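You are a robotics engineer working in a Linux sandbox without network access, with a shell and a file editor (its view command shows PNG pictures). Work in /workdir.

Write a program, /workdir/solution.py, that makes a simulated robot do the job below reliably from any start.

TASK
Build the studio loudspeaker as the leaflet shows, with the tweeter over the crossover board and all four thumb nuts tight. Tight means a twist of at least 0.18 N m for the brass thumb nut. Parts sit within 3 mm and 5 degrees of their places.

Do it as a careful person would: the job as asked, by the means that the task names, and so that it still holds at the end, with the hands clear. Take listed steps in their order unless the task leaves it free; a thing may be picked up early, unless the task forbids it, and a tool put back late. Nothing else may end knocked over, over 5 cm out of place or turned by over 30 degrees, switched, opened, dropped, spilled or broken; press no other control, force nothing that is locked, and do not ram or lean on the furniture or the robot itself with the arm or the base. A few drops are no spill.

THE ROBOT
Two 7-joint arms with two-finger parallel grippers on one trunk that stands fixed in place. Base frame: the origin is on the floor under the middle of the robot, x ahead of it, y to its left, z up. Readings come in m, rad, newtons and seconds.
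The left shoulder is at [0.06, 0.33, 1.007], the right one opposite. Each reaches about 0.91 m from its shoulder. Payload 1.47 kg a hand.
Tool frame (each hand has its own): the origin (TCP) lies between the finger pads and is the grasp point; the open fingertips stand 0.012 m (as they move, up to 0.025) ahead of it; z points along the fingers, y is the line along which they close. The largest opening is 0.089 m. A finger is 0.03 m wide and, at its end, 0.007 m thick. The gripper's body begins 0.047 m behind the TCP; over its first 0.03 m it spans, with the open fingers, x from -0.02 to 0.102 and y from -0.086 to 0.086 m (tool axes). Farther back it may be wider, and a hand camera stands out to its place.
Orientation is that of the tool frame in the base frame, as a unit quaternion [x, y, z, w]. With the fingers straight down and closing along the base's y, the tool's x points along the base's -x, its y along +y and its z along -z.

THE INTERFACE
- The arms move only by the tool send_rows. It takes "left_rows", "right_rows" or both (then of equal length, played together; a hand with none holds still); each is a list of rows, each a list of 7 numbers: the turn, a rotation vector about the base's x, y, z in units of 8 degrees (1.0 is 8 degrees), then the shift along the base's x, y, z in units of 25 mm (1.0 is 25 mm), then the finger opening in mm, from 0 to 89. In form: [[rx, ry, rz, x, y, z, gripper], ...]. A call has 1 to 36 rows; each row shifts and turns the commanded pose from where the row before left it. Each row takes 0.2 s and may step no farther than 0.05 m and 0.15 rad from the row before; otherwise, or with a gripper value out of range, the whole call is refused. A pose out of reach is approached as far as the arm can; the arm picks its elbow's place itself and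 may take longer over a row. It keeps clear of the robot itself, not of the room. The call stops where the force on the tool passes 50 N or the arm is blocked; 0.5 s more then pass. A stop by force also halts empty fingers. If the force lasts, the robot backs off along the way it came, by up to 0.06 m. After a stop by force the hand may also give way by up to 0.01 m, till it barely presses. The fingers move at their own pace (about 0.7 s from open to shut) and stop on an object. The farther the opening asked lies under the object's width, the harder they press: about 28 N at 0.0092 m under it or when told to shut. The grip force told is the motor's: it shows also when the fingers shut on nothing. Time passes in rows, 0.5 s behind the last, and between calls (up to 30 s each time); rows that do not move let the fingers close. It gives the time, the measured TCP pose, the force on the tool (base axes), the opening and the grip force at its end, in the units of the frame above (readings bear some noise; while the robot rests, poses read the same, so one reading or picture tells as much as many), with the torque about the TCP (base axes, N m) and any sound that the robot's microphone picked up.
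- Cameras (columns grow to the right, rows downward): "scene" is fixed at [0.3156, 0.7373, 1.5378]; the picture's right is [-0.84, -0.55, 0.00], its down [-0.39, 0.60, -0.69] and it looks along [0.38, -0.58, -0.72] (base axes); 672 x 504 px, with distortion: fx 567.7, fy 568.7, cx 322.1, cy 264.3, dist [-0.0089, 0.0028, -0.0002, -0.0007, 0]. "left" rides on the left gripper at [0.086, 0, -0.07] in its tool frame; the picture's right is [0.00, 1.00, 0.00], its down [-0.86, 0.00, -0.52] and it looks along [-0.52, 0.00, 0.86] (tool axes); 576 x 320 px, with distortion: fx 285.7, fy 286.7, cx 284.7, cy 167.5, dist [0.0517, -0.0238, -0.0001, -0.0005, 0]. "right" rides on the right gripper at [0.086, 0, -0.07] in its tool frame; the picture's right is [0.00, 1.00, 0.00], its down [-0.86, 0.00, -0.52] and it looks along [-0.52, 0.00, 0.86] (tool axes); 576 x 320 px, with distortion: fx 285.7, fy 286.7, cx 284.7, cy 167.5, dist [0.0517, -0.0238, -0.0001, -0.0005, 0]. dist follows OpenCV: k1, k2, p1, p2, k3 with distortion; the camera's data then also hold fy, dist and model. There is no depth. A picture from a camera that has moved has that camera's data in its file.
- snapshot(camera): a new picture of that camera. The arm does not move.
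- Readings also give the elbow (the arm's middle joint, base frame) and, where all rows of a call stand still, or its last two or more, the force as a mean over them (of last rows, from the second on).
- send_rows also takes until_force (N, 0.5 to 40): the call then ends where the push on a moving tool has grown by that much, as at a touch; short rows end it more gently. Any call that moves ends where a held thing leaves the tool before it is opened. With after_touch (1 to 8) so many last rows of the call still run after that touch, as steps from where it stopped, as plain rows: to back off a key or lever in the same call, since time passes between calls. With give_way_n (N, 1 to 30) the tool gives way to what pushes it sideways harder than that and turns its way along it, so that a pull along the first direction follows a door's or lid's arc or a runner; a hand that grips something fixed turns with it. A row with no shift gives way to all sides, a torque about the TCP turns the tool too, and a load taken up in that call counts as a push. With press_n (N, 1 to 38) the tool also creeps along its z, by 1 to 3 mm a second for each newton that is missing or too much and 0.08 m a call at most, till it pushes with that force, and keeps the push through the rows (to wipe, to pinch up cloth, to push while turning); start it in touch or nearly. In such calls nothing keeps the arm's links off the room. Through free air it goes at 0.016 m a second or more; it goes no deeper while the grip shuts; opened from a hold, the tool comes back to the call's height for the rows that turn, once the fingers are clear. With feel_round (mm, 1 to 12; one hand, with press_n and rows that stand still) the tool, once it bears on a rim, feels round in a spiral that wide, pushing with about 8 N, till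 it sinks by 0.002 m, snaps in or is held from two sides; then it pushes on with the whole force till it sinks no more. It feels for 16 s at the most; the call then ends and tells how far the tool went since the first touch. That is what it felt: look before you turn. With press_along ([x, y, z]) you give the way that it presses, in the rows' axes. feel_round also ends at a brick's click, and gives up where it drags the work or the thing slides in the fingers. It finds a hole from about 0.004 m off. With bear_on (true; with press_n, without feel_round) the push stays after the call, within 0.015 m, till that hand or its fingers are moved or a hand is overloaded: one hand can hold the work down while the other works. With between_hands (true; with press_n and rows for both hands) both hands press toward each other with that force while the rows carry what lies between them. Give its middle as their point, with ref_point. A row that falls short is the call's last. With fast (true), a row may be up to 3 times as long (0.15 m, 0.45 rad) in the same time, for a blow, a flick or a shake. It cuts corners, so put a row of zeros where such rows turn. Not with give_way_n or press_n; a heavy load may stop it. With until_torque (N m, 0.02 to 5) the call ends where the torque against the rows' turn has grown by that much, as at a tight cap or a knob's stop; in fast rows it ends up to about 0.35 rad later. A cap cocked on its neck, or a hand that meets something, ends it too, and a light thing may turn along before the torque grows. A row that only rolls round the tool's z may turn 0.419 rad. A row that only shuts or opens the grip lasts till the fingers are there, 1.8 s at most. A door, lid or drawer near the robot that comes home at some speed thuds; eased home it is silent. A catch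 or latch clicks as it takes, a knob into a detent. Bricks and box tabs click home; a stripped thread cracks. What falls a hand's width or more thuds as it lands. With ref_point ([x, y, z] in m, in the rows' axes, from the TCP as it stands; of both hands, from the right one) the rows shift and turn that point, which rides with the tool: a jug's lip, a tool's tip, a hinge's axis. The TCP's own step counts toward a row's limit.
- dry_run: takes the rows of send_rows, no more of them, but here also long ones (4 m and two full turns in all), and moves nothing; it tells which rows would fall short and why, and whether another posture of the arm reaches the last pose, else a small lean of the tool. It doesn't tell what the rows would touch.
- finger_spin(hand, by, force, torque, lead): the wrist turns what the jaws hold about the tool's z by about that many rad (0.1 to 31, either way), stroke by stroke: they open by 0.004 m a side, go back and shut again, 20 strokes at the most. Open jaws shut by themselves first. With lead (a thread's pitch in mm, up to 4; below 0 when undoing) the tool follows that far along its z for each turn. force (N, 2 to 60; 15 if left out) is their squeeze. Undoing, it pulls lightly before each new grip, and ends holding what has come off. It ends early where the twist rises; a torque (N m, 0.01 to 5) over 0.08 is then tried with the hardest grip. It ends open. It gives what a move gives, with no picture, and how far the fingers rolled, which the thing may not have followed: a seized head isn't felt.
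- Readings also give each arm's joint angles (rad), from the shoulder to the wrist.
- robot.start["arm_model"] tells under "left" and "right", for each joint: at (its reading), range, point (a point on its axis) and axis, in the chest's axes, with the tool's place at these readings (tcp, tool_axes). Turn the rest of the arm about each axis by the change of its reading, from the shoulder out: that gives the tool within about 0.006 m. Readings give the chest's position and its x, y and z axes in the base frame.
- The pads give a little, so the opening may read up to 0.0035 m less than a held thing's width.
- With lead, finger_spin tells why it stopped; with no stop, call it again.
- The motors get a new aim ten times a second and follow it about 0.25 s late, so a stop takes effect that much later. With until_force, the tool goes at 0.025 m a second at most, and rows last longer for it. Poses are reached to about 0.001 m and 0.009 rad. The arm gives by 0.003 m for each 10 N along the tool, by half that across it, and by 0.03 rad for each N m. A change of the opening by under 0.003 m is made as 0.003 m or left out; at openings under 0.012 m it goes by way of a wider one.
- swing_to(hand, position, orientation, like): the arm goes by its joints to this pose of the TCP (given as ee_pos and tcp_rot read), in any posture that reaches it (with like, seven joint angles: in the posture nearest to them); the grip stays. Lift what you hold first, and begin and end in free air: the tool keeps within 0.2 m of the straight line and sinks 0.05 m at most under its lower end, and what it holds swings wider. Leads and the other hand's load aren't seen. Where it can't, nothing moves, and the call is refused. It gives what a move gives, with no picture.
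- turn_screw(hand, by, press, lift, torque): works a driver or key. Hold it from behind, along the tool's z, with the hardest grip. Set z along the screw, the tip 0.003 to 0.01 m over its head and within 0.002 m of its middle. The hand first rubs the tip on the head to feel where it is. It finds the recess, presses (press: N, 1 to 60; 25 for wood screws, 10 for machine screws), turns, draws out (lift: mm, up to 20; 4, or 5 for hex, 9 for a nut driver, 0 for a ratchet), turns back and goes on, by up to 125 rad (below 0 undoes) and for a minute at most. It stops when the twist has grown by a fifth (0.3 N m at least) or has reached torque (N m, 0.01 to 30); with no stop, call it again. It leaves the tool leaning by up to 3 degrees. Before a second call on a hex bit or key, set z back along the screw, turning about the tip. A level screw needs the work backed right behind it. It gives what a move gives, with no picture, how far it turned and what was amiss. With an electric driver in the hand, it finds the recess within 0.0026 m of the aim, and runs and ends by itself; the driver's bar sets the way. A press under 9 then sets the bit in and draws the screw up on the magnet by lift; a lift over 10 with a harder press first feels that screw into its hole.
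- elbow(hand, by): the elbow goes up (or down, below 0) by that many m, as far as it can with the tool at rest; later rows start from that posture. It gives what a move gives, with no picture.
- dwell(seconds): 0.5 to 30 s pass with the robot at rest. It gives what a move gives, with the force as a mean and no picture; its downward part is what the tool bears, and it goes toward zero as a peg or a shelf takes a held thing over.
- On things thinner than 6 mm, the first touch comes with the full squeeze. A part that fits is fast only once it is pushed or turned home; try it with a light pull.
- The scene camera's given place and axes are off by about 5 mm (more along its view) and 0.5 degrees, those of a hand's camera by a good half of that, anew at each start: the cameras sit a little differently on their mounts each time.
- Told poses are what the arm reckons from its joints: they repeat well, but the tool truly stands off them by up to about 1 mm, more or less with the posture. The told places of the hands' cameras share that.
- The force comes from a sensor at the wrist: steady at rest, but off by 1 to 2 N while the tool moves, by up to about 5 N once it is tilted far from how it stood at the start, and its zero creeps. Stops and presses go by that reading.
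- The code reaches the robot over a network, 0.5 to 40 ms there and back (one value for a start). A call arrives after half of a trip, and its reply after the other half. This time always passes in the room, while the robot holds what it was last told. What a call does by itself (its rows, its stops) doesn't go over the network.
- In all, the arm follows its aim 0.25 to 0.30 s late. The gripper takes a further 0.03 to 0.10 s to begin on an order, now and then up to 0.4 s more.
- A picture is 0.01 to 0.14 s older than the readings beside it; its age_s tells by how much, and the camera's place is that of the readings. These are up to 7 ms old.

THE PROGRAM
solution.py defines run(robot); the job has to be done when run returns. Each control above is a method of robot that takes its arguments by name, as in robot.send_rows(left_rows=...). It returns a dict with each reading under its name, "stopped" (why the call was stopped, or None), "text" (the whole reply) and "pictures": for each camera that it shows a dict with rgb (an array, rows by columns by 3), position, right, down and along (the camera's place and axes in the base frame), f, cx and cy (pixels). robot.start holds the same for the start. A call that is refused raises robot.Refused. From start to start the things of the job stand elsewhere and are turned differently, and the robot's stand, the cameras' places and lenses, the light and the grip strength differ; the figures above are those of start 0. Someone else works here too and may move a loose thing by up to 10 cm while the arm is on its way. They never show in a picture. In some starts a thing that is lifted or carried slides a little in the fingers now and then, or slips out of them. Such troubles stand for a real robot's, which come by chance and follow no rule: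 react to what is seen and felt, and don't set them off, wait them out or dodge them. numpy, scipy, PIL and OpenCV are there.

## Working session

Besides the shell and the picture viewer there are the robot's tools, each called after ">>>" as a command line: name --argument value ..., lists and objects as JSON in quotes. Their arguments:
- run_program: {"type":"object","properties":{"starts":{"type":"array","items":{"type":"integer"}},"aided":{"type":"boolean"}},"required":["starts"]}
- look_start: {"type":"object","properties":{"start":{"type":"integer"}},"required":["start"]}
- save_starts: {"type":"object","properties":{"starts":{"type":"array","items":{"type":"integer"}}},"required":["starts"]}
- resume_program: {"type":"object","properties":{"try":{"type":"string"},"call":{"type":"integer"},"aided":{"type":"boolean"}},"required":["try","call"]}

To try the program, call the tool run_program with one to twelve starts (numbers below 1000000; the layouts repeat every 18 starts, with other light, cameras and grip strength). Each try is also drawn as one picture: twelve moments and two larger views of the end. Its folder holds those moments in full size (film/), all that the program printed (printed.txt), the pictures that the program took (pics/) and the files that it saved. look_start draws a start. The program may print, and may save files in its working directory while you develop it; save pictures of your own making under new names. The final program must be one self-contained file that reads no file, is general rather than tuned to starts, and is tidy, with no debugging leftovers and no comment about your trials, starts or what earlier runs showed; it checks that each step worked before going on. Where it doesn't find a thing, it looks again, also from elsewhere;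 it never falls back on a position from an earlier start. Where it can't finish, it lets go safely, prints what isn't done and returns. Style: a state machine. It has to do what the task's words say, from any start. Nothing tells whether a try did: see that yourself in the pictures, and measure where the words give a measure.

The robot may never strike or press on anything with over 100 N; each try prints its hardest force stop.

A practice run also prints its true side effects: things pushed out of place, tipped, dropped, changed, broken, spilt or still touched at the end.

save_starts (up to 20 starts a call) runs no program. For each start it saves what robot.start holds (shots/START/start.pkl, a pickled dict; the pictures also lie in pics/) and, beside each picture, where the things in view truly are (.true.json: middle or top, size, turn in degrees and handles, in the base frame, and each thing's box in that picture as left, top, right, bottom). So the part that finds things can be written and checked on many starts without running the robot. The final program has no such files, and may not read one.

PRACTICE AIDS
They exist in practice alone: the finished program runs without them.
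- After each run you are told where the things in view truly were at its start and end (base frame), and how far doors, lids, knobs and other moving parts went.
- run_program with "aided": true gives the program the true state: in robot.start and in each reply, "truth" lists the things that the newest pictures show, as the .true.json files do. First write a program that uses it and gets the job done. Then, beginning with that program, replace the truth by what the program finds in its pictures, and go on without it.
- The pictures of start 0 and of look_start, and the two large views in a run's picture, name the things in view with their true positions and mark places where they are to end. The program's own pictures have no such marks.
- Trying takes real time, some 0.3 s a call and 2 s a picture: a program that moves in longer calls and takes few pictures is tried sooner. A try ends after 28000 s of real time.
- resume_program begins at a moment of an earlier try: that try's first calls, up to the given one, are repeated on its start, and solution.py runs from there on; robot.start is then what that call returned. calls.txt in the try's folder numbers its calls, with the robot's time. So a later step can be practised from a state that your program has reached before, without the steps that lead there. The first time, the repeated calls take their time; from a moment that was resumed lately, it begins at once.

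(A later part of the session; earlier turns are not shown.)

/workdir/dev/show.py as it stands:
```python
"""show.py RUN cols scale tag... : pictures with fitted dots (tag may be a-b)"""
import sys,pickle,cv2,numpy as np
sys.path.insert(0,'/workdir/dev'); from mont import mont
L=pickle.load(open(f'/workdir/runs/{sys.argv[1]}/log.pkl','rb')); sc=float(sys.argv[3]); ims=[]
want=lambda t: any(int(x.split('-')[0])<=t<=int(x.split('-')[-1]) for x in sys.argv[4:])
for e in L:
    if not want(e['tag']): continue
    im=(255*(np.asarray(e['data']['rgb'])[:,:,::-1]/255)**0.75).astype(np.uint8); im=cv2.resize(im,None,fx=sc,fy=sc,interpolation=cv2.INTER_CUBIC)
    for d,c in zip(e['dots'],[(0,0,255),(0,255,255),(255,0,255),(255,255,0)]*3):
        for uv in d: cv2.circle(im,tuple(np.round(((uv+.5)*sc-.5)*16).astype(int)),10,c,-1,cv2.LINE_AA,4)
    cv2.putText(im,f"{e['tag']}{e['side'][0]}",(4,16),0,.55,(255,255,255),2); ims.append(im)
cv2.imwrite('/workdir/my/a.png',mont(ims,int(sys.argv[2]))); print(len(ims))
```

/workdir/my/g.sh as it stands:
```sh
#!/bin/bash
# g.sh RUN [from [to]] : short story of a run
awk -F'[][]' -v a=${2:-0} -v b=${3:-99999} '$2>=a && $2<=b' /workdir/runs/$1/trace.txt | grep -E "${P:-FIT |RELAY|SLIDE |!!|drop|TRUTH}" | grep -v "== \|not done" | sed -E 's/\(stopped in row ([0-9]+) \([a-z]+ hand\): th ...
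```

```bash
cd /workdir; cat src/12_parts.py
```

```text
# ------------------------------------------------------------ shapes of things

@dataclass(frozen=True)
class Solid:
    """An upright box (half sizes hx, hy) or cylinder (radius r), in metres."""
    x: float
    y: float
    z0: float
    z1: float
    hx: float = 0.0
    hy: float = 0.0
    r: float = 0.0

    def side_distance(self, points):
        out = np.abs(points[..., :2] - (self.x, self.y)) - (self.hx, self.hy)
        return norm(np.maximum(out, 0)) + np.minimum(out.max(-1), 0) - self.r

    def distance(self, points):
        """Signed distance to the solid with all that lies under it."""
        side, over = self.side_distance(points), points[..., 2] - self.z1
        return np.hypot(np.maximum(side, 0), np.maximum(over, 0)) + np.minimum(np.maximum(side, over), 0)

    def crossing(self, eye, points, grow):
        """Where each sight line enters and leaves the solid: 0 is the eye and 1 the point."""
        start, way = eye - (self.x, self.y, (self.z0 + self.z1) / 2), points - eye + 1e-12
        half = np.array([self.hx + self.r, self.hy + self.r, (self.z1 - self.z0) / 2]) + grow
        bounds = np.stack([(-half - start) / way, (half - start) / way])
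        enter, leave = bounds.min(0).max(-1), bounds.max(0).min(-1)
        if self.r:
            square = (way[..., :2] ** 2).sum(-1)
            middle = -(way[..., :2] @ start[:2]) / square
            spread = np.sqrt(np.maximum(middle ** 2 - (start[:2] @ start[:2] - half[0] ** 2) / square, 0))
            enter, leave = np.maximum(enter, middle - spread), np.minimum(leave, middle + spread)
        return enter, leave

    def rims(self):
        if self.r:
            return np.vstack([circle_edge(self.x, self.y, z, self.r) for z in (self.z0, self.z1)])
        return np.vstack([box_edge(self.x, self.y, z, self.hx, self.hy) for z in (self.z0, self.z1)])

    def corners(self):
        angles = np.arange(20) * 18 * DEG
        feet = (self.r * np.stack([np.cos(angles), np.sin(angles)], 1) if self.r
                else np.array(list(product((-self.hx, self.hx), (-self.hy, self.hy)))))
        return np.array([(self.x + x, self.y + y, z) for x, y in feet for z in (self.z0, self.z1)])

    def flanks(self, eye):
        """The upright lines that can bound the solid in a picture taken from `eye`."""
        if self.r:
            sight = eye[:2] - (self.x, self.y)
            aside = np.arccos(min(self.r / norm(sight), 1.0))
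            feet = [self.r * level(bearing(sight) + s * aside)[:2] for s in (-1, 1)]
        else:
            feet = [(a * self.hx, b * self.hy) for a in (-1, 1) for b in (-1, 1)]
        return np.vstack([line_edge((self.x + x, self.y + y, self.z0), (self.x + x, self.y + y, self.z1))
                          for x, y in feet])

    def skin(self, spacing=6 * MM):
        """Points all over the solid's surface."""
        if self.r:
            heights = np.linspace(self.z0, self.z1, 2 + int((self.z1 - self.z0) / spacing))
            return np.vstack([circle_edge(self.x, self.y, z, self.r)[:, :3] for z in heights])
        spans = [(self.x - self.hx, self.x + self.hx), (self.y - self.hy, self.y + self.hy), (self.z0, self.z1)]
        grid = np.stack(np.meshgrid(*[np.linspace(a, b, 2 + int((b - a) / spacing)) for a, b in spans]), -1)
        outer = np.ones(grid.shape[:3], bool)
        outer[1:-1, 1:-1, 1:-1] = False
        return grid[outer]


def line_edge(a, b):
    """Edge samples: rows of point and tangent."""
    a, b = np.array(a), np.array(b)
    count = int(np.clip(norm(b - a) / (2.5 * MM), 1, 64))
    along = (np.arange(count)[:, None] + 1) / (count + 1)
    return np.hstack([a + along * (b - a), np.tile((b - a) / norm(b - a), (count, 1))])


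def circle_edge(x, y, z, r):
    angle = np.linspace(0, 2 * np.pi, int(np.clip(r / (0.4 * MM), 14, 64)), endpoint=False)
    cos, sin = np.cos(angle), np.sin(angle)
    return np.stack([x + r * cos, y + r * sin, z + 0 * cos, -sin, cos, 0 * cos], 1)


def box_edge(x, y, z, hx, hy):
    corners = [(x - hx, y - hy, z), (x + hx, y - hy, z), (x + hx, y + hy, z), (x - hx, y + hy, z)]
    return np.vstack([line_edge(corners[i - 1], corners[i]) for i in range(4)])


# The five helpers below take millimetres.

def drum(r, z0, z1, x=0, y=0):
    return Solid(x * MM, y * MM, z0 * MM, z1 * MM, r=r * MM)


def slab(hx, hy, z0, z1, x=0, y=0):
    return Solid(x * MM, y * MM, z0 * MM, z1 * MM, hx * MM, hy * MM)


def ring(r, z, x=0, y=0):
    return circle_edge(x * MM, y * MM, z * MM, r * MM)


def frame(hx, hy, z, x=0, y=0):
    return box_edge(x * MM, y * MM, z * MM, hx * MM, hy * MM)


def place(x, y, z):
    return Pose.flat(x * MM, y * MM, z * MM)


@dataclass(frozen=True)
class Patch:
    """A region of a thing, at one height, that has a colour or lacks it."""
    colour: str
    z: float
    inside: tuple
    outside: tuple = ()
    present: bool = True


@dataclass(frozen=True, eq=False)
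class Grip:
    """A way to pinch a thing."""
    width: float
    pose: Pose                   # midway between the pads; the fingers close across its z and come down it
    headings: tuple = ()         # the ways that the hand may face about that z; none for any
    ledge: float = 0.007         # how far past the pads' middle the corners of the fingers may go
    play: float = 0.016          # how much wider the fingers come in
    drawback: float = 0.0        # how much more room it must offer to be chosen over a firmer one


@dataclass(frozen=True, eq=False)
class Kind:
    """A sort of thing. Its origin is the middle of its foot."""
    name: str
    solids: tuple
    marks: tuple = ()            # sharp edges on its faces
    sunk_marks: tuple = ()       # the same in shallow hollows of its top
    walls: tuple = ()            # the upper edges of walls that go down to its foot, with the thing on their left
    outline: tuple = None        # the solids whose outline is fitted too, if not all of them
    blur: float = 1.0            # how loosely its edges tell its place
    patches: tuple = ()
    colours: tuple = ()
    symmetry: float = 0.0        # the turn after which it looks the same; 0 for round things
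    tilts: tuple = (0,)          # in degrees, at which it can lie on a level surface
    most_tilt: float = 180
    grips: tuple = ()            # it is fitted with the first of them
    most_slant: float = 26       # in degrees, of the fingers against it while it is fitted
    seat: Pose = None            # its place in the cabinet
    entry: float = 0.0           # how far over its place it can first touch
    let_go: tuple = (-3, 4)      # the least and the greatest height over its place, in mm, at which it is let go

    @property
    def height(self):
        return max(s.z1 for s in self.solids)

    @property
    def radius(self):
        return max(np.hypot(abs(s.x) + s.hx, abs(s.y) + s.hy) + s.r for s in self.solids)

    @property
    def middle(self):
        """The point on its axis at the height at which it is gripped."""
        return UP * (self.grips[0].pose.p[2] if self.grips else 0)

    @property
    def centre(self):
        return UP * self.height / 2

    @cached_property
    def rims(self):
        return np.vstack([solid.rims()[:, :3] for solid in self.solids])

    @cached_property
    def skin(self):
        return np.vstack([solid.skin(2 * MM) for solid in self.solids])

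    @cached_property
    def hulls(self):
        """Sets of points whose convex hulls make up its silhouette."""
        return [solid.corners() for solid in self.solids]

    def stood(self, R):
        """The pose at which it stands, turned by R, on the level of the origin and with its centre over that."""
        return Pose(np.r_[-(R @ self.centre)[:2], -(self.rims @ R[2]).min()], R)

    def rests(self, tilt):
        """The turns at which it can lie on a level surface at one of its tilts."""
        yaws = np.arange(0, 2 * np.pi if tilt % 180 else self.symmetry or 0.1, 15 * DEG)
        return [turn(yaw * UP) @ turn((0, tilt * DEG, 0)) for yaw in yaws]

    @cached_property
    def leanings(self):
        """Turns spread evenly over all those at which it can lean on other things."""
        tilts = np.arange(0, self.most_tilt + 1, 18 if self.most_tilt > 60 else 10) * DEG
        ways = [tilt * level(way) for tilt in tilts for way in np.linspace(0, 2 * np.pi, 1 + int(18 * np.sin(tilt)), False)]
        return [turn(way) @ turn(yaw * UP) for way in ways for yaw in np.arange(0, self.symmetry or 0.1, 20 * DEG)]


STUDS = [(x, y) for x in (56, -56) for y in (96, -96)]
WOOFER_HOLE, TWEETER_HOLE, PORT_HOLE = (0, 38), (23, -56), (-33, -56)
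BRIDGE = np.subtract(TWEETER_HOLE, WOOFER_HOLE)
FINGER_HALF_WIDTH, PAD_DEPTH = 15, 5 * MM
LENGTHWAYS, CROSSWAYS = np.array([0, np.pi]), np.array([0.5, -0.5]) * np.pi
ON_ITS_SIDE, UPSIDE_DOWN = (Pose(np.zeros(3), turn((0, tilt, 0))) for tilt in (np.pi / 2, np.pi))


def plate_kind(name, colour, thickness, radii, z, **more):
    """A plate is held by the bridge between its woofer and tweeter holes, which is near its middle.

    Where that can't be had, it is taken less deeply, or by a strip beside its woofer hole.
    """
    holes = list(zip(radii, (WOOFER_HOLE, TWEETER_HOLE, PORT_HOLE)))
    near, far = (np.sqrt(r ** 2 - FINGER_HALF_WIDTH ** 2) for r in radii[:2])
    width = norm(BRIDGE) - near - far
    x, y = WOOFER_HOLE + BRIDGE / norm(BRIDGE) * (near + width / 2)
    top = thickness * MM
    bridge = Grip(width * MM, place(x, y, 3), tuple(bearing(BRIDGE) + CROSSWAYS), ledge=0.009, play=0.006)
    strips = [Grip((70 - near) * MM, place(side * (70 + near) / 2, WOOFER_HOLE[1], 3), tuple(CROSSWAYS), 0.009, 0.012, 4 * MM)
              for side in (-1, 1)]
    shallow = [replace(grip, pose=grip.pose.raised(2.5 * MM + top / 4), ledge=PAD_DEPTH, drawback=grip.drawback + 3 * MM)
               for grip in (bridge, *strips)]
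    return Kind(
        name, (slab(70, 110, 0, thickness),), outline=(), symmetry=2 * np.pi, most_tilt=60,
        marks=tuple(ring(3.6, thickness, *at) for at in STUDS),
        walls=(frame(70, 110, thickness), *(ring(r, thickness, *at) * (1, 1, 1, -1, -1, -1) for r, at in holes)),
        patches=(Patch(colour, top, (slab(67, 107, 0, 0),), tuple(drum(r + 3, 0, 0, *at) for r, at in holes)),
                 Patch(colour, top, tuple(drum(r - 5, 0, 0, *at) for r, at in holes[:1]), present=False),
                 Patch(colour, top, tuple(drum(r - 8, 0, 0, *at) for r, at in holes[1:]), present=False),
                 Patch(colour, top, (slab(82, 122, 0, 0),), (slab(75, 115, 0, 0),), present=False)),
        seat=place(0, 0, z), entry=(124 - z) * MM, grips=(bridge, *strips, *shallow), **more)


KIT_BOARD = Kind(
    "kit board", marks=(frame(175, 450, 0),), outline=(), symmetry=np.pi,
    solids=(slab(175, 450, -12, 0), drum(11, 0, 14, -92, 110), drum(39, 0, 9, -90, 340),
            *(slab(52, 5, 0, 16, 80, y) for y in (-367, -183, 183, 367))))
TABLE = slab(2000, 2000, -40, -12)
STUD_SOLIDS = tuple(drum(3, 86, 123, *at) for at in STUDS)
CABINET_BULK = slab(70, 110, 0, 124)
BAY_EDGES = (frame(55.1, 34.6, 20, y=44), frame(51.2, 29.4, 20, y=44))
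CABINET = Kind(
    "cabinet", symmetry=np.pi, outline=STUD_SOLIDS,
    solids=(slab(70, 110, 0, 12), *(slab(6, 110, 0, 86, x=x) for x in (-64, 64)),
            *(slab(70, 6, 0, 86, y=y) for y in (-104, 104)), *STUD_SOLIDS,
            *(slab(5, 5, 0, 85, x, y) for x in (-53, 53) for y in (-93, 93))),
    marks=(frame(69.8, 109.8, 86), frame(58.4, 98.2, 86), *BAY_EDGES),
    patches=(Patch("wood", 0.086, (slab(68, 108, 0, 0),), (slab(50, 90, 0, 0),)),
             Patch("wood", 0.086, (slab(82, 122, 0, 0),), (slab(72, 112, 0, 0),), present=False)),
    grips=(Grip(0.012, place(-64, 0, 63), tuple(CROSSWAYS), play=0.02),))
BLOCK_BAY = replace(CABINET, marks=BAY_EDGES, outline=())      # tells which way round the cabinet stands
BLOCK = Kind(
    "damping block", (slab(49.7, 27.7, 1.5, 28.5), slab(48.2, 26.2, 0, 30)), blur=6, symmetry=np.pi,
    seat=place(0, 44, 12), entry=0.008, let_go=(3, 6), most_slant=10, most_tilt=90, colours=("grey",),
    grips=(Grip(0.056, place(0, 0, 26), tuple(LENGTHWAYS), ledge=0.012),))
CROSSOVER = Kind(
    "crossover board", (slab(43, 32, 0, 3), drum(16.9, 3, 34), *(slab(19.2, 4.5, 3, 11, y=y) for y in (-24.5, 24.5))),
    symmetry=np.pi, seat=place(0, -52, 12), entry=0.012, colours=("circuit", "brass", "copper", "steel"),
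    marks=(ring(3.6, 3, x=34), ring(3.6, 3, x=-34), ring(16.9, 34)),
    grips=(Grip(0.034, place(0, 0, 28), ledge=0.012),))
BAFFLE = plate_kind("baffle board", "wood", 12, (44.3, 21.7, 16.7), 86, colours=("tan",))
FACE_PLATE = plate_kind("face plate", "white", 8, (46.8, 24, 18), 101, let_go=(10.5, 17.5), colours=("grey",))
WOOFER = Kind(
    "woofer", (drum(30, 0, 14), drum(43.5, 31, 40.5), drum(51.9, 40.5, 43), drum(10, 30, 55), drum(4, 55, 64)),
    sunk_marks=(ring(35.9, 42.5),), seat=place(*WOOFER_HOLE, 58), entry=0.040, colours=("steel", "brass"),
    tilts=(0, 62, 156), grips=(Grip(0.0215, place(0, 0, 49), ledge=0.005), Grip(0.060, place(0, 0, 7) @ UPSIDE_DOWN)))
TWEETER = Kind(
    "tweeter", (drum(20.1, 0, 20.5), drum(27.8, 20.5, 23), drum(22.7, 23, 35)),
    seat=place(*TWEETER_HOLE, 78), entry=0.020, colours=("steel",),
    tilts=(0, 69, 180), grips=(Grip(0.046, place(0, 0, 31), ledge=0.006), Grip(0.0405, place(0, 0, 7) @ UPSIDE_DOWN, ledge=0.012)))
PORT = Kind(
    "bass port tube", (drum(15.9, 0, 43), drum(21, 43, 44.5), drum(16.6, 44.5, 57)),
    marks=(ring(16.4, 57),), sunk_marks=(ring(13, 55),), seat=place(*PORT_HOLE, 56), entry=0.042, colours=("steel",),
    tilts=(0, 83, 180), grips=(Grip(0.034, place(0, 0, 53.5)), Grip(0.032, place(0, 0, 20) @ UPSIDE_DOWN, ledge=0.021)))
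NUT = Kind(
    "thumb nut", (drum(7.5, 0, 6.3), drum(12.5, 6.3, 18)), marks=(ring(3.25, 18), ring(3.25, 0)),
    colours=("brass",), entry=0.015, let_go=(2.5, 9.5), most_slant=3, tilts=(0, 90, 180),
    grips=(Grip(0.025, place(0, 0, 12), ledge=np.inf), Grip(0.018, place(0, 0, 9) @ ON_ITS_SIDE, tuple(CROSSWAYS), np.inf)))
THREAD_PITCH, THREAD_LENGTH = 1.0 * MM, 5.7 * MM
NUT_SEATS = [place(*at, 109) for at in STUDS]
PLATES, OBLONG = (BAFFLE, FACE_PLATE), (BLOCK, CROSSOVER)
PRESS_SPOTS = MM * np.array([(0, 98, 0), (0, -95, 0), (52, -15, 0), (-52, -15, 0)])       # clear of the plates' holes
LEAFLET_ORDER = (BLOCK, CROSSOVER, BAFFLE, WOOFER, TWEETER, PORT, FACE_PLATE, NUT, NUT, NUT, NUT)


@dataclass(eq=False)
class Thing:
    kind: Kind
    pose: Pose = None            # None while it is not known where it lies
    seat: Pose = None            # where it sits in the cabinet, once it does
    rails: Pose = None           # where a plate is put back
    look_at: np.ndarray = None   # where it has to be looked for, if it is not where it was thought to be
    gap: float = 0.0             # how far a nut on its stud still stands over its seat
    slips: int = 0               # how often the fingers have turned it without the twist rising enough
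    relays: int = 0              # how often it has been brought to another spot on the board
    presses: int = 0             # how often a plate has been pressed down its studs
    doubts: int = 0              # how often it has not looked as expected since it was last held
    failed: tuple = ()           # the tool's axes in the grasps that did not work

    @property
    def middle(self):
        return self.pose.apply(self.kind.middle)

    def lose(self, point):
        """The cabinet keeps its pose as a rough one, since the parts in it go by that."""
        self.look_at = point
        if self.kind is not CABINET:
            self.pose, self.seat, self.gap = None, None, 0.0

    def covers(self, point):
        pose, solids = self.body()
        return any(solid.side_distance(pose.local(point)) < 0 for solid in solids)

    def body(self):
        """A pose with upright solids that hold the thing."""
        if self.pose.tilt < 20 * DEG:
            return self.pose, self.kind.solids
        level_pose = Pose.flat(*self.pose.p, bearing(self.pose.R[:, 2]))
        rims = level_pose.local(self.pose.apply(self.kind.rims)) / MM
        low, high = rims.min(0), rims.max(0)
        return level_pose, (slab(*(high - low)[:2] / 2, low[2], high[2], *(high + low)[:2] / 2),)


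def turned(kind, pose):
    """All the poses in which a thing fills the same place."""
    yaws = np.arange(0, 6, kind.symmetry) if kind.symmetry else np.arange(0, 360, 15) * DEG
    return [pose @ Pose.flat(0, 0, 0, yaw) for yaw in yaws]


def hand_solids(opening):
    """The gripper with its camera as boxes in the tool frame, the fingers first."""
    half, tip = opening / 2 / MM, tip_ahead(opening) / MM
    knuckle = 57 - 0.3 * half
    steps = [(10, 7, 5, 0), (15, 7, 17, 5), (15, 12, 40, 17), (12, 0.43 * knuckle, 47, 40),
             (12, 0.6 * knuckle, 55, 47), (12, 0.8 * knuckle, 62, 55), (8, knuckle, 90, 62)]
    fingers = [slab(hx, thick / 2, tip - back, tip - front, y=side * (half + thick / 2))
               for hx, thick, back, front in steps for side in (-1, 1)]
    return (*fingers, slab(25, 50, -77, -47, x=4), slab(38, 54, -150, -77),
            slab(16, 18, -100, -55, x=86), slab(18, 18, -125, -80, x=-39))
```

```bash
cd /workdir; cat src/20_hand.py src/40_bench.py
```

```text
# ----------------------------------------------------------------- the hands

ROW_TURN, ROW_SHIFT, ROWS_PER_CALL = 8 * DEG, 0.025, 36
WIDE_OPEN, NEARLY_SHUT = 0.089, 0.014
CAMERA_MOUNT = np.array([0.086, 0.0, -0.07])
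CAMERA_TILT = 31.2 * DEG
WRIST_BACK, WRIST_ASIDE, WRIST_REACH, WRIST_FOLD = 0.247, 0.076, 0.638, 0.30
LAST_STRETCH = 7 * MM    # what the arm can add to that when nearly straight
WRIST_ROLL = 140 * DEG
ELBOW_UP = [0.0, -0.2, 0.0, 2.0, 0.0, 1.33, 0.0]
MOST_TWIST = 0.8         # of the upper arm, which creeps from move to move and costs reach


def tip_ahead(opening):
    """How far the fingertips stand ahead of the TCP: they swing on 55 mm links."""
    return np.sqrt(0.055 ** 2 - (opening / 2 - 0.009) ** 2) - 0.030


def way_out(tool):
    """The steepest way up that leads out from between the fingers."""
    return unit(UP - tool.R[:, 1] * tool.R[2, 1])


@lru_cache
def hand_skin(opening):
    return np.vstack([solid.skin(8 * MM if solid.z1 > -0.07 else 14 * MM) for solid in hand_solids(opening)])


class Hand:
    """One arm: tracks its commanded pose and turns pose targets into rows."""

    def __init__(self, robot, side):
        self.robot, self.side = robot, side
        self.sign = 1 if side == "left" else -1
        self.shoulder = np.add(robot.start["arm_model"][side]["point"][0], robot.start["chest position"])
        self.drawn_in = Pose(self.shoulder + (0.32, 0.08 * self.sign, 0.03), FINGERS_DOWN)
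        self.parked = Pose(self.shoulder + (0.56, 0.13 * self.sign, 0.02), FINGERS_DOWN)
        self.readings = {}
        self.mount_error = np.zeros(6)
        self.balance = (0.0, 0.0, np.log(85))
        self.note(robot.start)
        self.aim, self.opening_aim = self.pose, self.opening

    def note(self, reply):
        prefix = self.side + "_"
        self.readings.update({k[len(prefix):]: v for k, v in reply.items() if k.startswith(prefix)})
        return reply

    @property
    def pose(self):
        return Pose(np.array(self.readings["ee_pos"]), Rotation.from_quat(self.readings["tcp_rot"]).as_matrix())

    @property
    def opening(self):
        return self.readings["opening"]

    @property
    def force(self):
        return np.array(self.readings["ft_force"])

    @property
    def joints(self):
        return self.readings["joint angles"]

    @property
    def flipped(self):
        """Whether the forearm has turned over, so that the wrist bends the wrong way."""
        return abs(self.joints[4]) > np.pi / 2 and self.joints[5] < 0.1

    def roll(self, pose):
        """The wrist's turn at this pose, from the middle of its range."""
        return wrap(split_attitude(pose.R)[0] - bearing(pose.p - self.shoulder))

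    def wrist(self, pose):
        """Where the wrist's joints meet at this pose."""
        flange = pose.p - WRIST_BACK * pose.R[:, 2]
        outward = flange - self.shoulder
        outward -= (outward @ pose.R[:, 2]) * pose.R[:, 2]
        return flange - WRIST_ASIDE * outward / norm(outward)

    def spare_reach(self, pose):
        """How much farther the arm could stretch at this pose; below zero it can't take it."""
        stretch = norm(self.wrist(pose) - self.shoulder)
        return min(WRIST_REACH - stretch, stretch - WRIST_FOLD, 0.2 * (WRIST_ROLL - abs(self.roll(pose))))

    def hull(self, pose, opening):
        """The gripper, the wrist and the forearm as balls: their middles and radii."""
        skin, wrist = pose.apply(hand_skin(round(opening, 3))), self.wrist(pose)
        inward = (self.shoulder - wrist) / norm(self.shoulder - wrist)
        arm = [pose.p - back * pose.R[:, 2] for back in (0.17, 0.21, 0.25)] + [wrist + d * inward for d in (0, 0.06, 0.12)]
        return np.vstack([skin, arm]), np.r_[np.zeros(len(skin)), [0.045] * 3, [0.06] * 3]

    def nearest(self, pose):
        """The pose, drawn toward the shoulder as far as it takes to reach it."""
        while norm(self.wrist(pose) - self.shoulder) > WRIST_REACH:
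            pose = pose.shifted(-3 * MM * level(bearing(pose.p - self.shoulder)))
        return pose

    def downward(self, target):
        """The way to a target below: across first, then straight down."""
        return [target.at_height(max(self.aim.p[2], target.p[2])), target]

    def path(self, start, end, speed, spin):
        """Poses for one row each: eased, and turning the way that the wrist allows."""
        ends = [(bearing(pose.p - self.shoulder) + self.roll(pose), split_attitude(pose.R)[1]) for pose in (start, end)]
        (heading, lean), (to_heading, to_lean) = ends
        angle = np.hypot(to_heading - heading, norm(to_lean - lean))
        count = int(np.ceil(max(norm(end.p - start.p) / speed, angle / spin, 0.01)))
        steps = np.array([0.5] + [1.0] * (count - 1) + [0.5]) if count > 1 else np.ones(1)
        return [Pose(start.p + s * (end.p - start.p),
                     turn(lean + s * (to_lean - lean)) @ attitude(heading + s * (to_heading - heading)))
                for s in np.cumsum(steps) / steps.sum()]

    def play(self, poses, **options):
        """Sends one row for each pose. Returns why it was stopped, if it was."""
        for first in range(0, len(poses), ROWS_PER_CALL):
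            rows = []
            for pose in poses[first:first + ROWS_PER_CALL]:
                rows.append([*(turn_vector(pose.R @ self.aim.R.T) / ROW_TURN).tolist(),
                             *((pose.p - self.aim.p) / ROW_SHIFT).tolist(),
                             float(np.clip(self.opening_aim / MM, 0, 89))])
                self.aim = pose
            reply = self.note(self.robot.send_rows(**{self.side + "_rows": rows}, **options))
            if reply["stopped"] or "press_n" in options or "give_way_n" in options:
                self.aim = self.pose
                if "left the tool" in (reply["stopped"] or ""):
                    raise Trouble("the held thing has slipped out")
                return reply["stopped"]
        return None

    def move(self, *targets, speed=0.04, spin=0.12, **options):
        poses, start = [], self.aim
        for target in targets:
            poses += self.path(start, target, speed, spin)
            start = target
        return self.play(poses, **options)

    def go(self, *targets, **options):
        """A move through free air, which has to arrive."""
        for way in (targets, targets[-1:]):
            stopped = self.move(*way, **options)
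            miss, twist = self.pose.p - self.aim.p, turn_vector(self.pose.R @ self.aim.R.T)
            if not stopped and norm(miss) < 4 * MM and norm(twist) < 2 * DEG:
                self.aim = self.aim.nudged(0.25 * np.r_[miss, twist])
                return
            trace("  missed", stopped, miss / MM, twist / DEG)  #D
            self.aim = self.pose
            if stopped or norm(miss) > 0.02:
                break
        raise Trouble(f"the {self.side} arm did not get where it was sent ({stopped or 'it fell short'})")

    def settle(self, target, within=0.4 * MM, **options):
        """Goes to the target and corrects until the reading agrees with it."""
        self.go(target, **options)
        for attempt in range(6):
            miss = np.r_[target.p - self.pose.p, turn_vector(target.R @ self.pose.R.T)]
            if norm(miss[:2]) < within * (1 + attempt / 6) and norm(miss[3:]) < 0.4 * DEG:
                return
            self.play([self.aim.nudged(0.7 * miss).raised(2 * MM), self.aim.nudged(0.7 * miss)])

    def lower(self, depth, force, up=UP):
        """Creeps straight down until it touches something. Returns how much of the way is left."""
        start, before = self.aim, self.pose.p
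        count = int(np.ceil(depth / (1.3 * MM)))
        self.play([start.shifted(-up * depth * (i + 1) / count) for i in range(count)], until_force=force)
        return depth - (before - self.pose.p) @ up

    def feel_down(self):
        """Presses down lightly, in a small spiral, until the tool sinks."""
        self.play([self.aim] * 2, press_n=8, press_along=[0, 0, -1], feel_round=3)

    def set_opening(self, opening):
        self.opening_aim = opening
        self.play([self.aim])

    def spin(self, angle, **options):
        """Turns what is between the fingers clockwise, stroke by stroke; they end open."""
        reply = self.note(self.robot.finger_spin(hand=self.side, by=float(angle), **options))
        self.aim, self.opening_aim = self.pose, self.opening
        return reply

    def unwind(self):
        """Rolls the wrist back to the middle of its range."""
        start, roll = self.aim, self.joints[-1]
        count = int(abs(roll) / 0.3) + 1
        self.play([Pose(start.p, start.R @ turn(self.sign * roll * (i + 1) / count * UP)) for i in range(count)])

    def straighten(self):
        """Takes the elbow-up posture, with the wrist in the middle of its range, well away from the bench."""
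        quaternion = Rotation.from_matrix(self.drawn_in.R).as_quat()
        self.note(self.robot.swing_to(hand=self.side, position=self.drawn_in.p.tolist(),
                                      orientation=quaternion.tolist(), like=ELBOW_UP))
        self.aim = self.pose

    def picture(self):
        reply = self.note(self.robot.snapshot(camera=self.side))
        return Picture(reply["pictures"][self.side], self)


# ------------------------------------------------------- what lies on the bench

ENOUGH_ROOM = 12 * MM
LEAST_CONFIDENCE = 0.34      # colour score times edge quality, for the cabinet to count as found
PLATE_RISER = 16 * MM


class Bench:
    """Where each thing of the kit lies, as far as it is known."""

    def __init__(self):
        self.board, self.cabinet = Thing(KIT_BOARD), Thing(CABINET)
        self.parts = [Thing(kind) for kind in LEAFLET_ORDER]

    def part(self, kind):
        return next(part for part in self.parts if part.kind is kind)

    @property
    def loose(self):
        return [part for part in self.parts if not part.seat]

    @property
    def movable(self):
        """The loose parts that can be put anywhere on the board."""
        return [part for part in self.loose if part.kind not in PLATES]

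    @property
    def fallen_in(self):
        """The loose parts that lie in the cabinet or on it."""
        return [part for part in self.movable if self.cabinet.covers(part.middle)]

    @property
    def missing(self):
        """The things that have to be looked for, the big ones first."""
        lost = [thing for thing in (self.cabinet, *self.loose) if not thing.pose or thing.look_at is not None]
        return sorted(lost, key=lambda thing: -thing.kind.radius)

    @property
    def due(self):
        """The parts whose turn it is."""
        return [part for part in self.loose if part.kind is self.loose[0].kind]

    @property
    def uppermost(self):
        return next((part for part in map(self.part, PLATES[::-1]) if part.seat), self.cabinet)

    def seats(self, kind):
        """The free places of this sort of part, in the cabinet's frame."""
        taken = [part.seat for part in self.parts]
        return [seat for seat in (NUT_SEATS if kind is NUT else [kind.seat]) if seat not in taken]

    def put_cabinet(self, pose):
        self.cabinet.pose = Pose.flat(*pose.p, pose.yaw)
        for part in self.parts:
            if part.seat:
                part.pose = self.cabinet.pose @ part.seat

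    def seat(self, part, seat):
        part.seat, part.pose, part.gap = seat, self.cabinet.pose @ seat, THREAD_LENGTH * (part.kind is NUT)

    def seat_taken(self, kind, pose, loosely=False):
        """The free place in which a part of this sort sits at this pose, or in which it hangs loosely, if any."""
        most_height, most_tilt = (17 * MM, 12 * DEG) if loosely or kind is NUT else (2.5 * MM, (1.2 if kind in PLATES else 3) * DEG)
        for seat in self.seats(kind):
            off = (self.cabinet.pose @ seat).inverse() @ pose
            if (norm(off.p[:2]) < 3.5 * MM and -3 * MM < off.p[2] < most_height and off.tilt < most_tilt
                    and not (kind.symmetry and abs(wrap(off.yaw, kind.symmetry)) > 5 * DEG)):
                return seat
        return None

    def imagined(self, thing, pose, cabinet_pose, when_due=True):
        """A copy of the bench and of a part in it, with both put elsewhere and, if asked, the earlier steps done."""
        other, index = Bench(), self.parts.index(thing)
        other.board, other.parts = self.board, [replace(part) for part in self.parts]
        for part in other.parts[:LEAFLET_ORDER.index(thing.kind) * when_due]:
            part.seat = part.kind.seat
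        other.put_cabinet(cabinet_pose)
        other.parts[index].pose = pose
        return other, other.parts[index]

    def things(self, *ignore):
        return [thing for thing in (self.cabinet, *self.parts) if thing.pose and thing not in ignore]

    def bodies(self, *ignore):
        """All that stands up from the board."""
        return [(self.board.pose, KIT_BOARD.solids[1:]), *self.screens(*ignore)]

    def screens(self, *ignore):
        """The things that can hide others in a picture."""
        return [thing.body() for thing in self.things(*ignore)]

    def room(self, points, radii, *ignore):
        """How far these balls keep from everything, up to what is enough. They may come nearer to the board."""
        over = min((solid.distance(self.board.pose.local(points)) - radii).min() for solid in (TABLE, KIT_BOARD.solids[0]))
        least = min(ENOUGH_ROOM, 6 * (over - 1.2 * MM))
        for pose, solids in self.bodies(*ignore):
            local = pose.local(points)
            size = max(np.hypot(abs(s.x) + s.hx, abs(s.y) + s.hy) + s.r for s in solids) + ENOUGH_ROOM
            near = (local[:, 2] - radii < max(s.z1 for s in solids) + ENOUGH_ROOM) & (norm(local[:, :2]) - radii < size)
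            if near.any():
                least = min(least, *((solid.distance(local[near]) - radii[near]).min() for solid in solids))
        return least

    def rise_needed(self, points, radii, *ignore):
        """How far these balls have to be raised to have enough room over all that is under them."""
        rise = self.board.pose.p[2] - (points[:, 2] - radii).min()
        for pose, solids in self.bodies(*ignore):
            local = pose.local(points)
            for solid in solids:
                over = solid.side_distance(local) < radii + ENOUGH_ROOM
                rise = (solid.z1 - local[:, 2] + radii)[over].max(initial=rise)
        return rise + ENOUGH_ROOM

    def floor(self, point):
        """The height of the board, or of the table beside it, under a point."""
        on_board = KIT_BOARD.solids[0].side_distance(self.board.pose.local(point)) < 0
        return self.board.pose.p[2] + (0 if on_board else TABLE.z1)

    def top(self, point):
        """The height of the uppermost thing under a point."""
        tops = [pose.p[2] + solid.z1 for pose, solids in self.bodies() for solid in solids
                if solid.side_distance(pose.local(point)) < 0]
        return max([self.floor(point), *tops])

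    def surface(self, points, *ignore):
        """The height of what a part would lie on there: the table, the board, the cabinet's floor or a plate."""
        height = np.full(points.shape[:-1], self.board.pose.p[2] + TABLE.z1)
        for thing in (self.board, *self.things(*ignore)):
            if thing.kind in (KIT_BOARD, CABINET, *PLATES) and thing.pose.tilt < 5 * DEG:
                slab = thing.kind.solids[0]
                over = slab.side_distance(thing.pose.local(points)) < 4 * MM
                height[over] = np.maximum(height[over], thing.pose.p[2] + slab.z1)
        return height

    @property
    def safe_height(self):
        """A height over everything on the bench. A plate that leans on the cabinet may stand higher than that."""
        top = self.board.pose.p[2] + CABINET.height
        plates = [plate.pose.apply(plate.kind.hulls[0])[:, 2].max() if plate.pose else top + 0.07 for plate in map(self.part, PLATES)]
        return max(top, *plates) + 0.019

    def find_cabinet(self, pictures):
        """Finds the cabinet by the uppermost of what is built. Returns whether it did."""
        board, top, screens = self.board.pose, self.uppermost, [part.body() for part in self.loose if part.pose]
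        seat = top.seat or UPRIGHT
        for score, guess in Overhead(pictures, board.p, (0.27, 0.5)).candidates(top.kind, board.p[2] + seat.p[2]):
            near = sorted(pictures, key=lambda picture: norm((picture.camera.p - guess.p)[:2]))[:3]
            fit = fit_edges(top.kind, guess, near, screens=screens)
            trace("  cabinet", fit.pose.p, round(fit.pose.yaw / DEG), round(score, 2), round(fit.quality, 2))  #D
            if score * fit.quality > LEAST_CONFIDENCE:
                ways = turned(top.kind, fit.pose @ seat.inverse())
                if self.cabinet.pose:
                    self.put_cabinet(min(ways, key=lambda pose: abs(wrap(pose.yaw - self.cabinet.pose.yaw))))
                else:
                    self.put_cabinet(max(ways, key=lambda pose: fit_edges(
                        BLOCK_BAY, pose, near[:1], [0.5 * MM] * 2 + [FIXED] * 4, spans=(3, 2, 2)).quality))
                self.cabinet.look_at = None
                return True
        return False
```

```bash
cd /workdir; P="." W=200 my/g.sh 038_start70 250 290;  timeout 100 python3 dev/show.py 038_start70 3 1 254-266
```

```text
[252] look again 0.33 0.33 30 [-2.4 6.9 -0.05] -2.66 ERR [-18.6 -1.8 24.9] t119
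[260] drop crossover board [0.5522 0.239 0.7672] truth [0.563, 0.238, 0.775], 119)]
[260] found F 0.73 [0.5606 0.2539 0.7827] 119 ERR [-0.8 1.1 -0.6] t119
[260] RELAY crossover board (0.561,0.254,t119) left g0 h96/32>h-30/42 ease 1.4 to (0.557,0.224,t45)
[262] look again 0.97 0.97 158 [-0.3466 -0.2946 -0.2647] 0.03 ERR [-1.1 0.8 -0.8] t119
[265] look again 0.96 0.95 308 [ 0.17 -0.05 -0.06] 0.08 ERR [-1. 0.8 -0.9] t119
[267] !! take: the fingers met something on their way to the crossover board
[280] drop crossover board [0.5631 0.2292 0.7672] truth [0.563, 0.238, 0.775], 119)]
[280] found F 0.73 [0.5603 0.2536 0.7825] 119 ERR [-1.1 0.8 -0.8] t119
[280] RELAY crossover board (0.560,0.254,t119) left g0 h96/32>h-30/42 ease -2.7 to (0.557,0.224,t45)
[282] look again 0.98 0.98 159 [ 0.05 0.18 -0.1 ] 0.12 ERR [-1. 1. -0.9] t119
[285] look again 0.97 0.96 306 [ 0.16 -0.14 -0.01] 0.01 ERR [-0.8 0.9 -0.9] t119
[288] !! take: the fingers met something on their way to the crossover board
6
```

View /workdir/my/a.png

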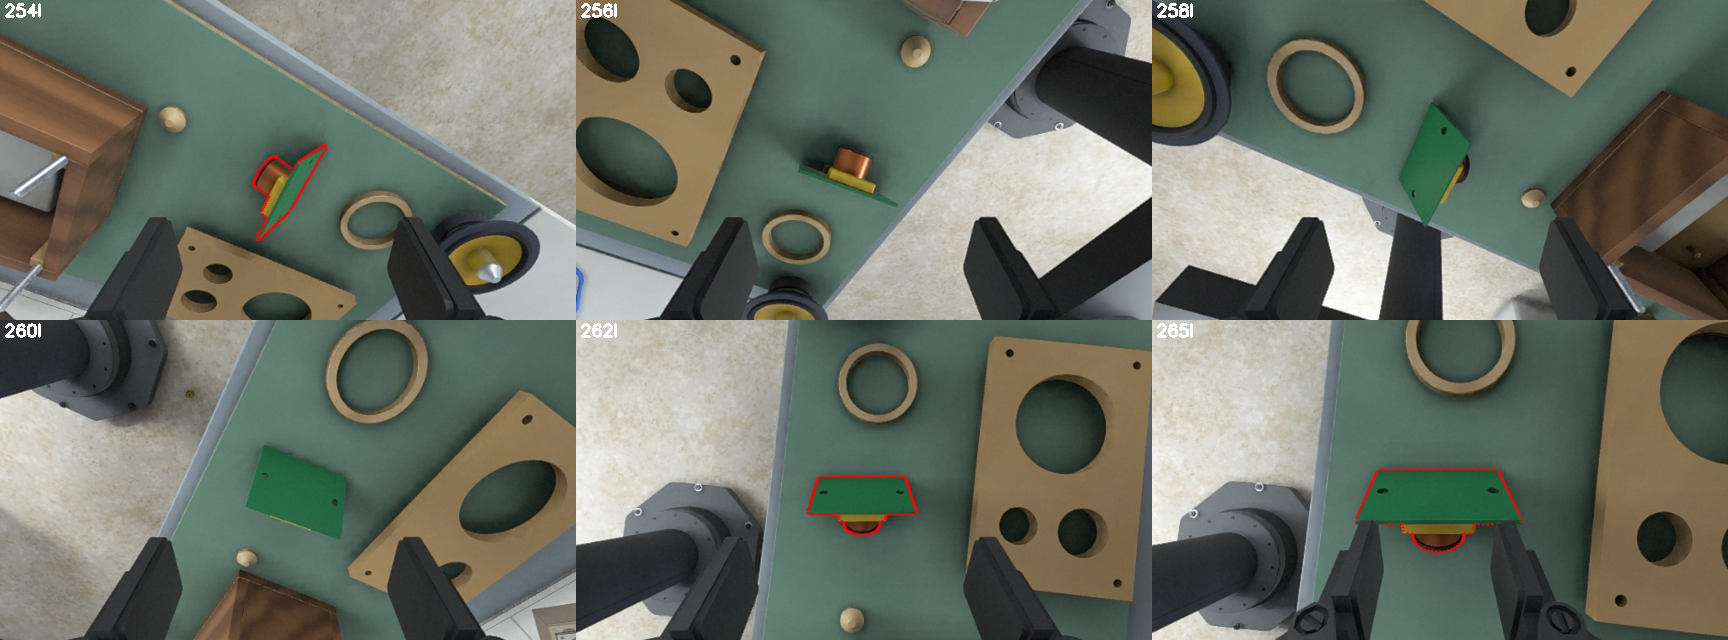

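```bash
cd /workdir; P="FIT |RELAY|SLIDE |NUDGE|!!|found|flipped" W=150 my/g.sh 038_start73 | tail -42; tail -5 runs/038_start73/trace.txt; cat runs/038_start73/printed.txt | tail
```

```text
[1239] RELAY thumb nut (0.527,-0.103,t90) left g0 h16/58>h-120/32 ease 0.7 to (0.518,-0.105,t0)
[1251] found R 0.65 [ 0.5276 -0.1024 0.7657] 90 ERR [-0.1 -0.6 1.7] t90
[1251] RELAY thumb nut (0.528,-0.102,t90) left g0 h14/58>h-120/32 ease 0.7 to (0.518,-0.105,t0)
[1261] !! take: the held thing has slipped out
[1271] RELAY thumb nut (0.528,-0.102,t90) left g0 h14/58>h-120/32 ease 0.7 to (0.518,-0.105,t0)
[1280] !! take: the held thing has slipped out
[1299] found R 0.64 [ 0.5266 -0.102 0.7659] 90 ERR [-0.1 -1. 1.9] t90
[1299] RELAY thumb nut (0.527,-0.102,t90) left g0 h13/58>h-120/32 ease 0.8 to (0.518,-0.105,t0)
[1310] !! take: the held thing has slipped out
[1320] RELAY thumb nut (0.529,-0.103,t90) left g0 h15/58>h-120/32 ease 0.7 to (0.518,-0.105,t0)
[1329] !! take: the held thing has slipped out
[1339] RELAY thumb nut (0.527,-0.103,t90) left g0 h11/58>h-120/32 ease 0.8 to (0.518,-0.105,t0)
[1348] !! take: the held thing has slipped out
[1358] RELAY thumb nut (0.528,-0.104,t90) left g0 h11/58>h-120/32 ease 0.8 to (0.518,-0.105,t0)
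[1370] !! set_down: the held thing has slipped out
[1383] found L 0.73 [ 0.5275 -0.082 0.7648] 90 ERR [-0.4 -0.6 0.8] t90
[1383] RELAY thumb nut (0.528,-0.082,t90) left g0 h-9/58>h-120/32 ease 1.1 to (0.518,-0.105,t0)
[1395] found L 0.74 [ 0.5276 -0.082 0.7648] 90 ERR [-0.3 -0.8 0.8] t90
[1395] RELAY thumb nut (0.528,-0.082,t90) left g0 h-8/58>h-120/32 ease 1.1 to (0.518,-0.105,t0)
[1406] !! set_down: the held thing has slipped out
[1419] found R 0.68 [ 0.5281 -0.0858 0.7662] 90 ERR [-0.9 -0.1 2.2] t90
[1419] RELAY thumb nut (0.528,-0.086,t90) left g0 h-39/0>h-45/0 ease 12.9 to (0.525,-0.111,t90)
[1429] !! take: the held thing has slipped out
[1439] NUDGE thumb nut [ 0.5209 -0.0806 0.7658] [0.07 0. 0. ]
[1456] found F 0.7 [ 0.5507 -0.0836 0.7591] 47 ERR [-0.6 -1.1 2.2] t46
[1456] NUDGE thumb nut [ 0.549 -0.0749 0.7673] [0.02 0. 0. ]
[1474] found F 0.58 [ 0.5535 -0.0743 0.7785] 159 ERR [-0.6 2.5 7.1] t46
[1482] found L 0.59 [ 0.5576 -0.0767 0.7523] 0 ERR [ 0.6 1.3 -1.7] t46
[1482] FIT thumb nut (0.558,-0.077,t0) left g0 h-75/0>h-30/0 ease 12.6 to (0.541,0.007,t0)
[1497] found F 0.6 [ 0.5541 -0.0866 0.7599] 62 ERR [-0.3 -1.1 1.2] t46
[1505] found F 0.61 [ 0.5619 -0.08 0.7763] 151 ERR [1.4 0.6 5.4] t46
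[1505] NUDGE thumb nut [ 0.5573 -0.0766 0.7658] [0.02 0. 0. ]
[1523] found F 0.69 [ 0.5584 -0.0862 0.7592] 50 ERR [-0.3 -0.8 1.9] t50
[1523] NUDGE thumb nut [ 0.5641 -0.079 0.7669] [0.02 0. 0. ]
[1541] found F 0.65 [ 0.571 -0.0872 0.7592] 50 ERR [-0.2 -1.2 1.9] t50
[1541] NUDGE thumb nut [ 0.5774 -0.0805 0.7669] [0.02 0. 0. ]
[1559] found F 0.72 [ 0.583 -0.0893 0.7592] 52 ERR [-0.6 -1.7 1.7] t50
[1559] NUDGE thumb nut [ 0.5902 -0.0832 0.7666] [0.02 0. 0. ]
[1577] found F 0.74 [ 0.5965 -0.0912 0.7585] 51 ERR [-1.2 -1.7 1.1] t50
[1577] NUDGE thumb nut [ 0.6036 -0.0851 0.766 ] [0.02 0. 0. ]
[1595] found F 0.69 [ 0.6091 -0.0932 0.7584] 52 ERR [-1.4 -0.7 0.9] t50
[1595] NUDGE thumb nut [ 0.6164 -0.0872 0.7658] [0.02 0. 0. ]
[1595] NUDGE thumb nut [ 0.6164 -0.0872  0.7658] [0.02 0.   0.  ]
[1604] == CHOOSE
[1604] == FINISH
[1604] !! not done: the thumb nut is not in its place
[1604] !! not done: the thumb nuts are not all tight
[1604] not done: the thumb nut is not in its place
calls 1608 pics 397 cpu 534
```

```bash
cd /workdir; P="." W=170 my/g.sh 038_start72 285 375 | grep -v "look again\|carry\|load"
```

```text
[291] work 0.94 727 [ 0.29 -0.18 -0.14] 0.02 ERR [-0.3 0.2 0.3] t0
[291] check 0.86 395 [ 0.6272 0.8202 -0.2148] [0.14 0.08 0. ] ERR [0.1 0.2 0.6] t0 ERR [0.1 0.2 0.6] t0 ERR [0.1 0.2 0.6] t0
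[291] FIT face plate (0.735,-0.155,t0) right g0 h14/8>h13/8 ease 11.6 to (0.611,0.075,t0)
[293] work 0.71 262 [ 0.6246 -0.2564 0.2324] -0.1 ERR [ 0.4 -0. 0.5] t0
[301] grip 0.032 23.5 [-0.1 0.4 0.3] [ 0.12 -0.25 -0.47] [ 0.27 0.92 -0.08]
[305] align [ 1.43 0.51 -15.9 ] [ 0.11 -0.11 -0.02]
[312] align [ 0.26 -0.01 -0.13] [ 0.22 -0.09 -0.01]
[313] short by 15.43 [ 0.6 -0.2 0.5] [0.24 0.01]
[323] check 0.94 1187 [-0.35 -0.42 5.94] [-0.52 6.86 0.04] ERR [-0.5 0.6 0.5] t7 ERR [-0.5 0.6 0.5] t7 ERR [-0.5 0.6 0.5] t7
[323] !! check: the face plate does not seem to sit in its place
[332] drop face plate [0.6114 0.075 0.8685] truth [0.612, 0.074, 0.863], 7)]
[332] found S 0.84 [0.6105 0.0725 0.8592] 7 ERR [-1. -1.5 0.2] t7
[332] neighbour thumb nut 0.67 135 [-0.59 -1.33 -0.06]
[332] neighbour thumb nut 0.8 173 [-0.6024 0.1985 -0.2591]
[336] ~ send_rows None | 
[338] missed None [-0.19 -0.98 -4.47] [ 0.14 0.08 -0.11]
[346] check 0.87 981 [ 0.9 -1.73 -0.61] [-0.05 0.17 -0.12] ERR [-0.7 -1.8 -0.1] t0 ERR [-0.7 -1.8 -0.1] t0 ERR [-0.7 -1.8 -0.1] t0
[346] FIT thumb nut (0.639,-0.154,t0) right g0 h-0/0>h45/0 ease 12.7 to (0.667,-0.021,t0)
[355] grip 0.0248 25 [ 0.5 -0.5 -0.4] [ 0.05 -0.47 -0.65] [0.24 0.67 0.06]
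[358] work 0.97 231 [ 1.54 0.38 -0.11] 0.04 ERR [-0.1 0.4 0.4] t0
[358] align [ 1.49 -0.13 -11.88] [-0.17 0.05 0.14]
[361] work 0.95 442 [-0.03 0.05 0.09] -0 ERR [-0.1 0.4 0.5] t0
[361] align [0.09 0.28 0.5 ] [-0.17 0.05 0.14]
[362] short by 13.2 [-0.4 -0.8 -0.4] [-0.29 -0.48]
[363] ~ send_rows stopped in row 2 (right hand): it sank and bears again, or is held from two sides; the commanded pose is now the measured one | 
[363] felt; short by 5.397 [ 0.6 -0.6 -0.2] [-1.0947 -0.978 ]
[367] FIT thumb nut (0.598,-0.135,t0) right g0 h15/0>h30/0 ease 12.9 to (0.556,-0.020,t0)
[375] grip 0.0252 24.9 [ 0.3 -0.5 -0.5] [0.3945 0.6271 0.2325] [0.24 0.58 0.12]
```

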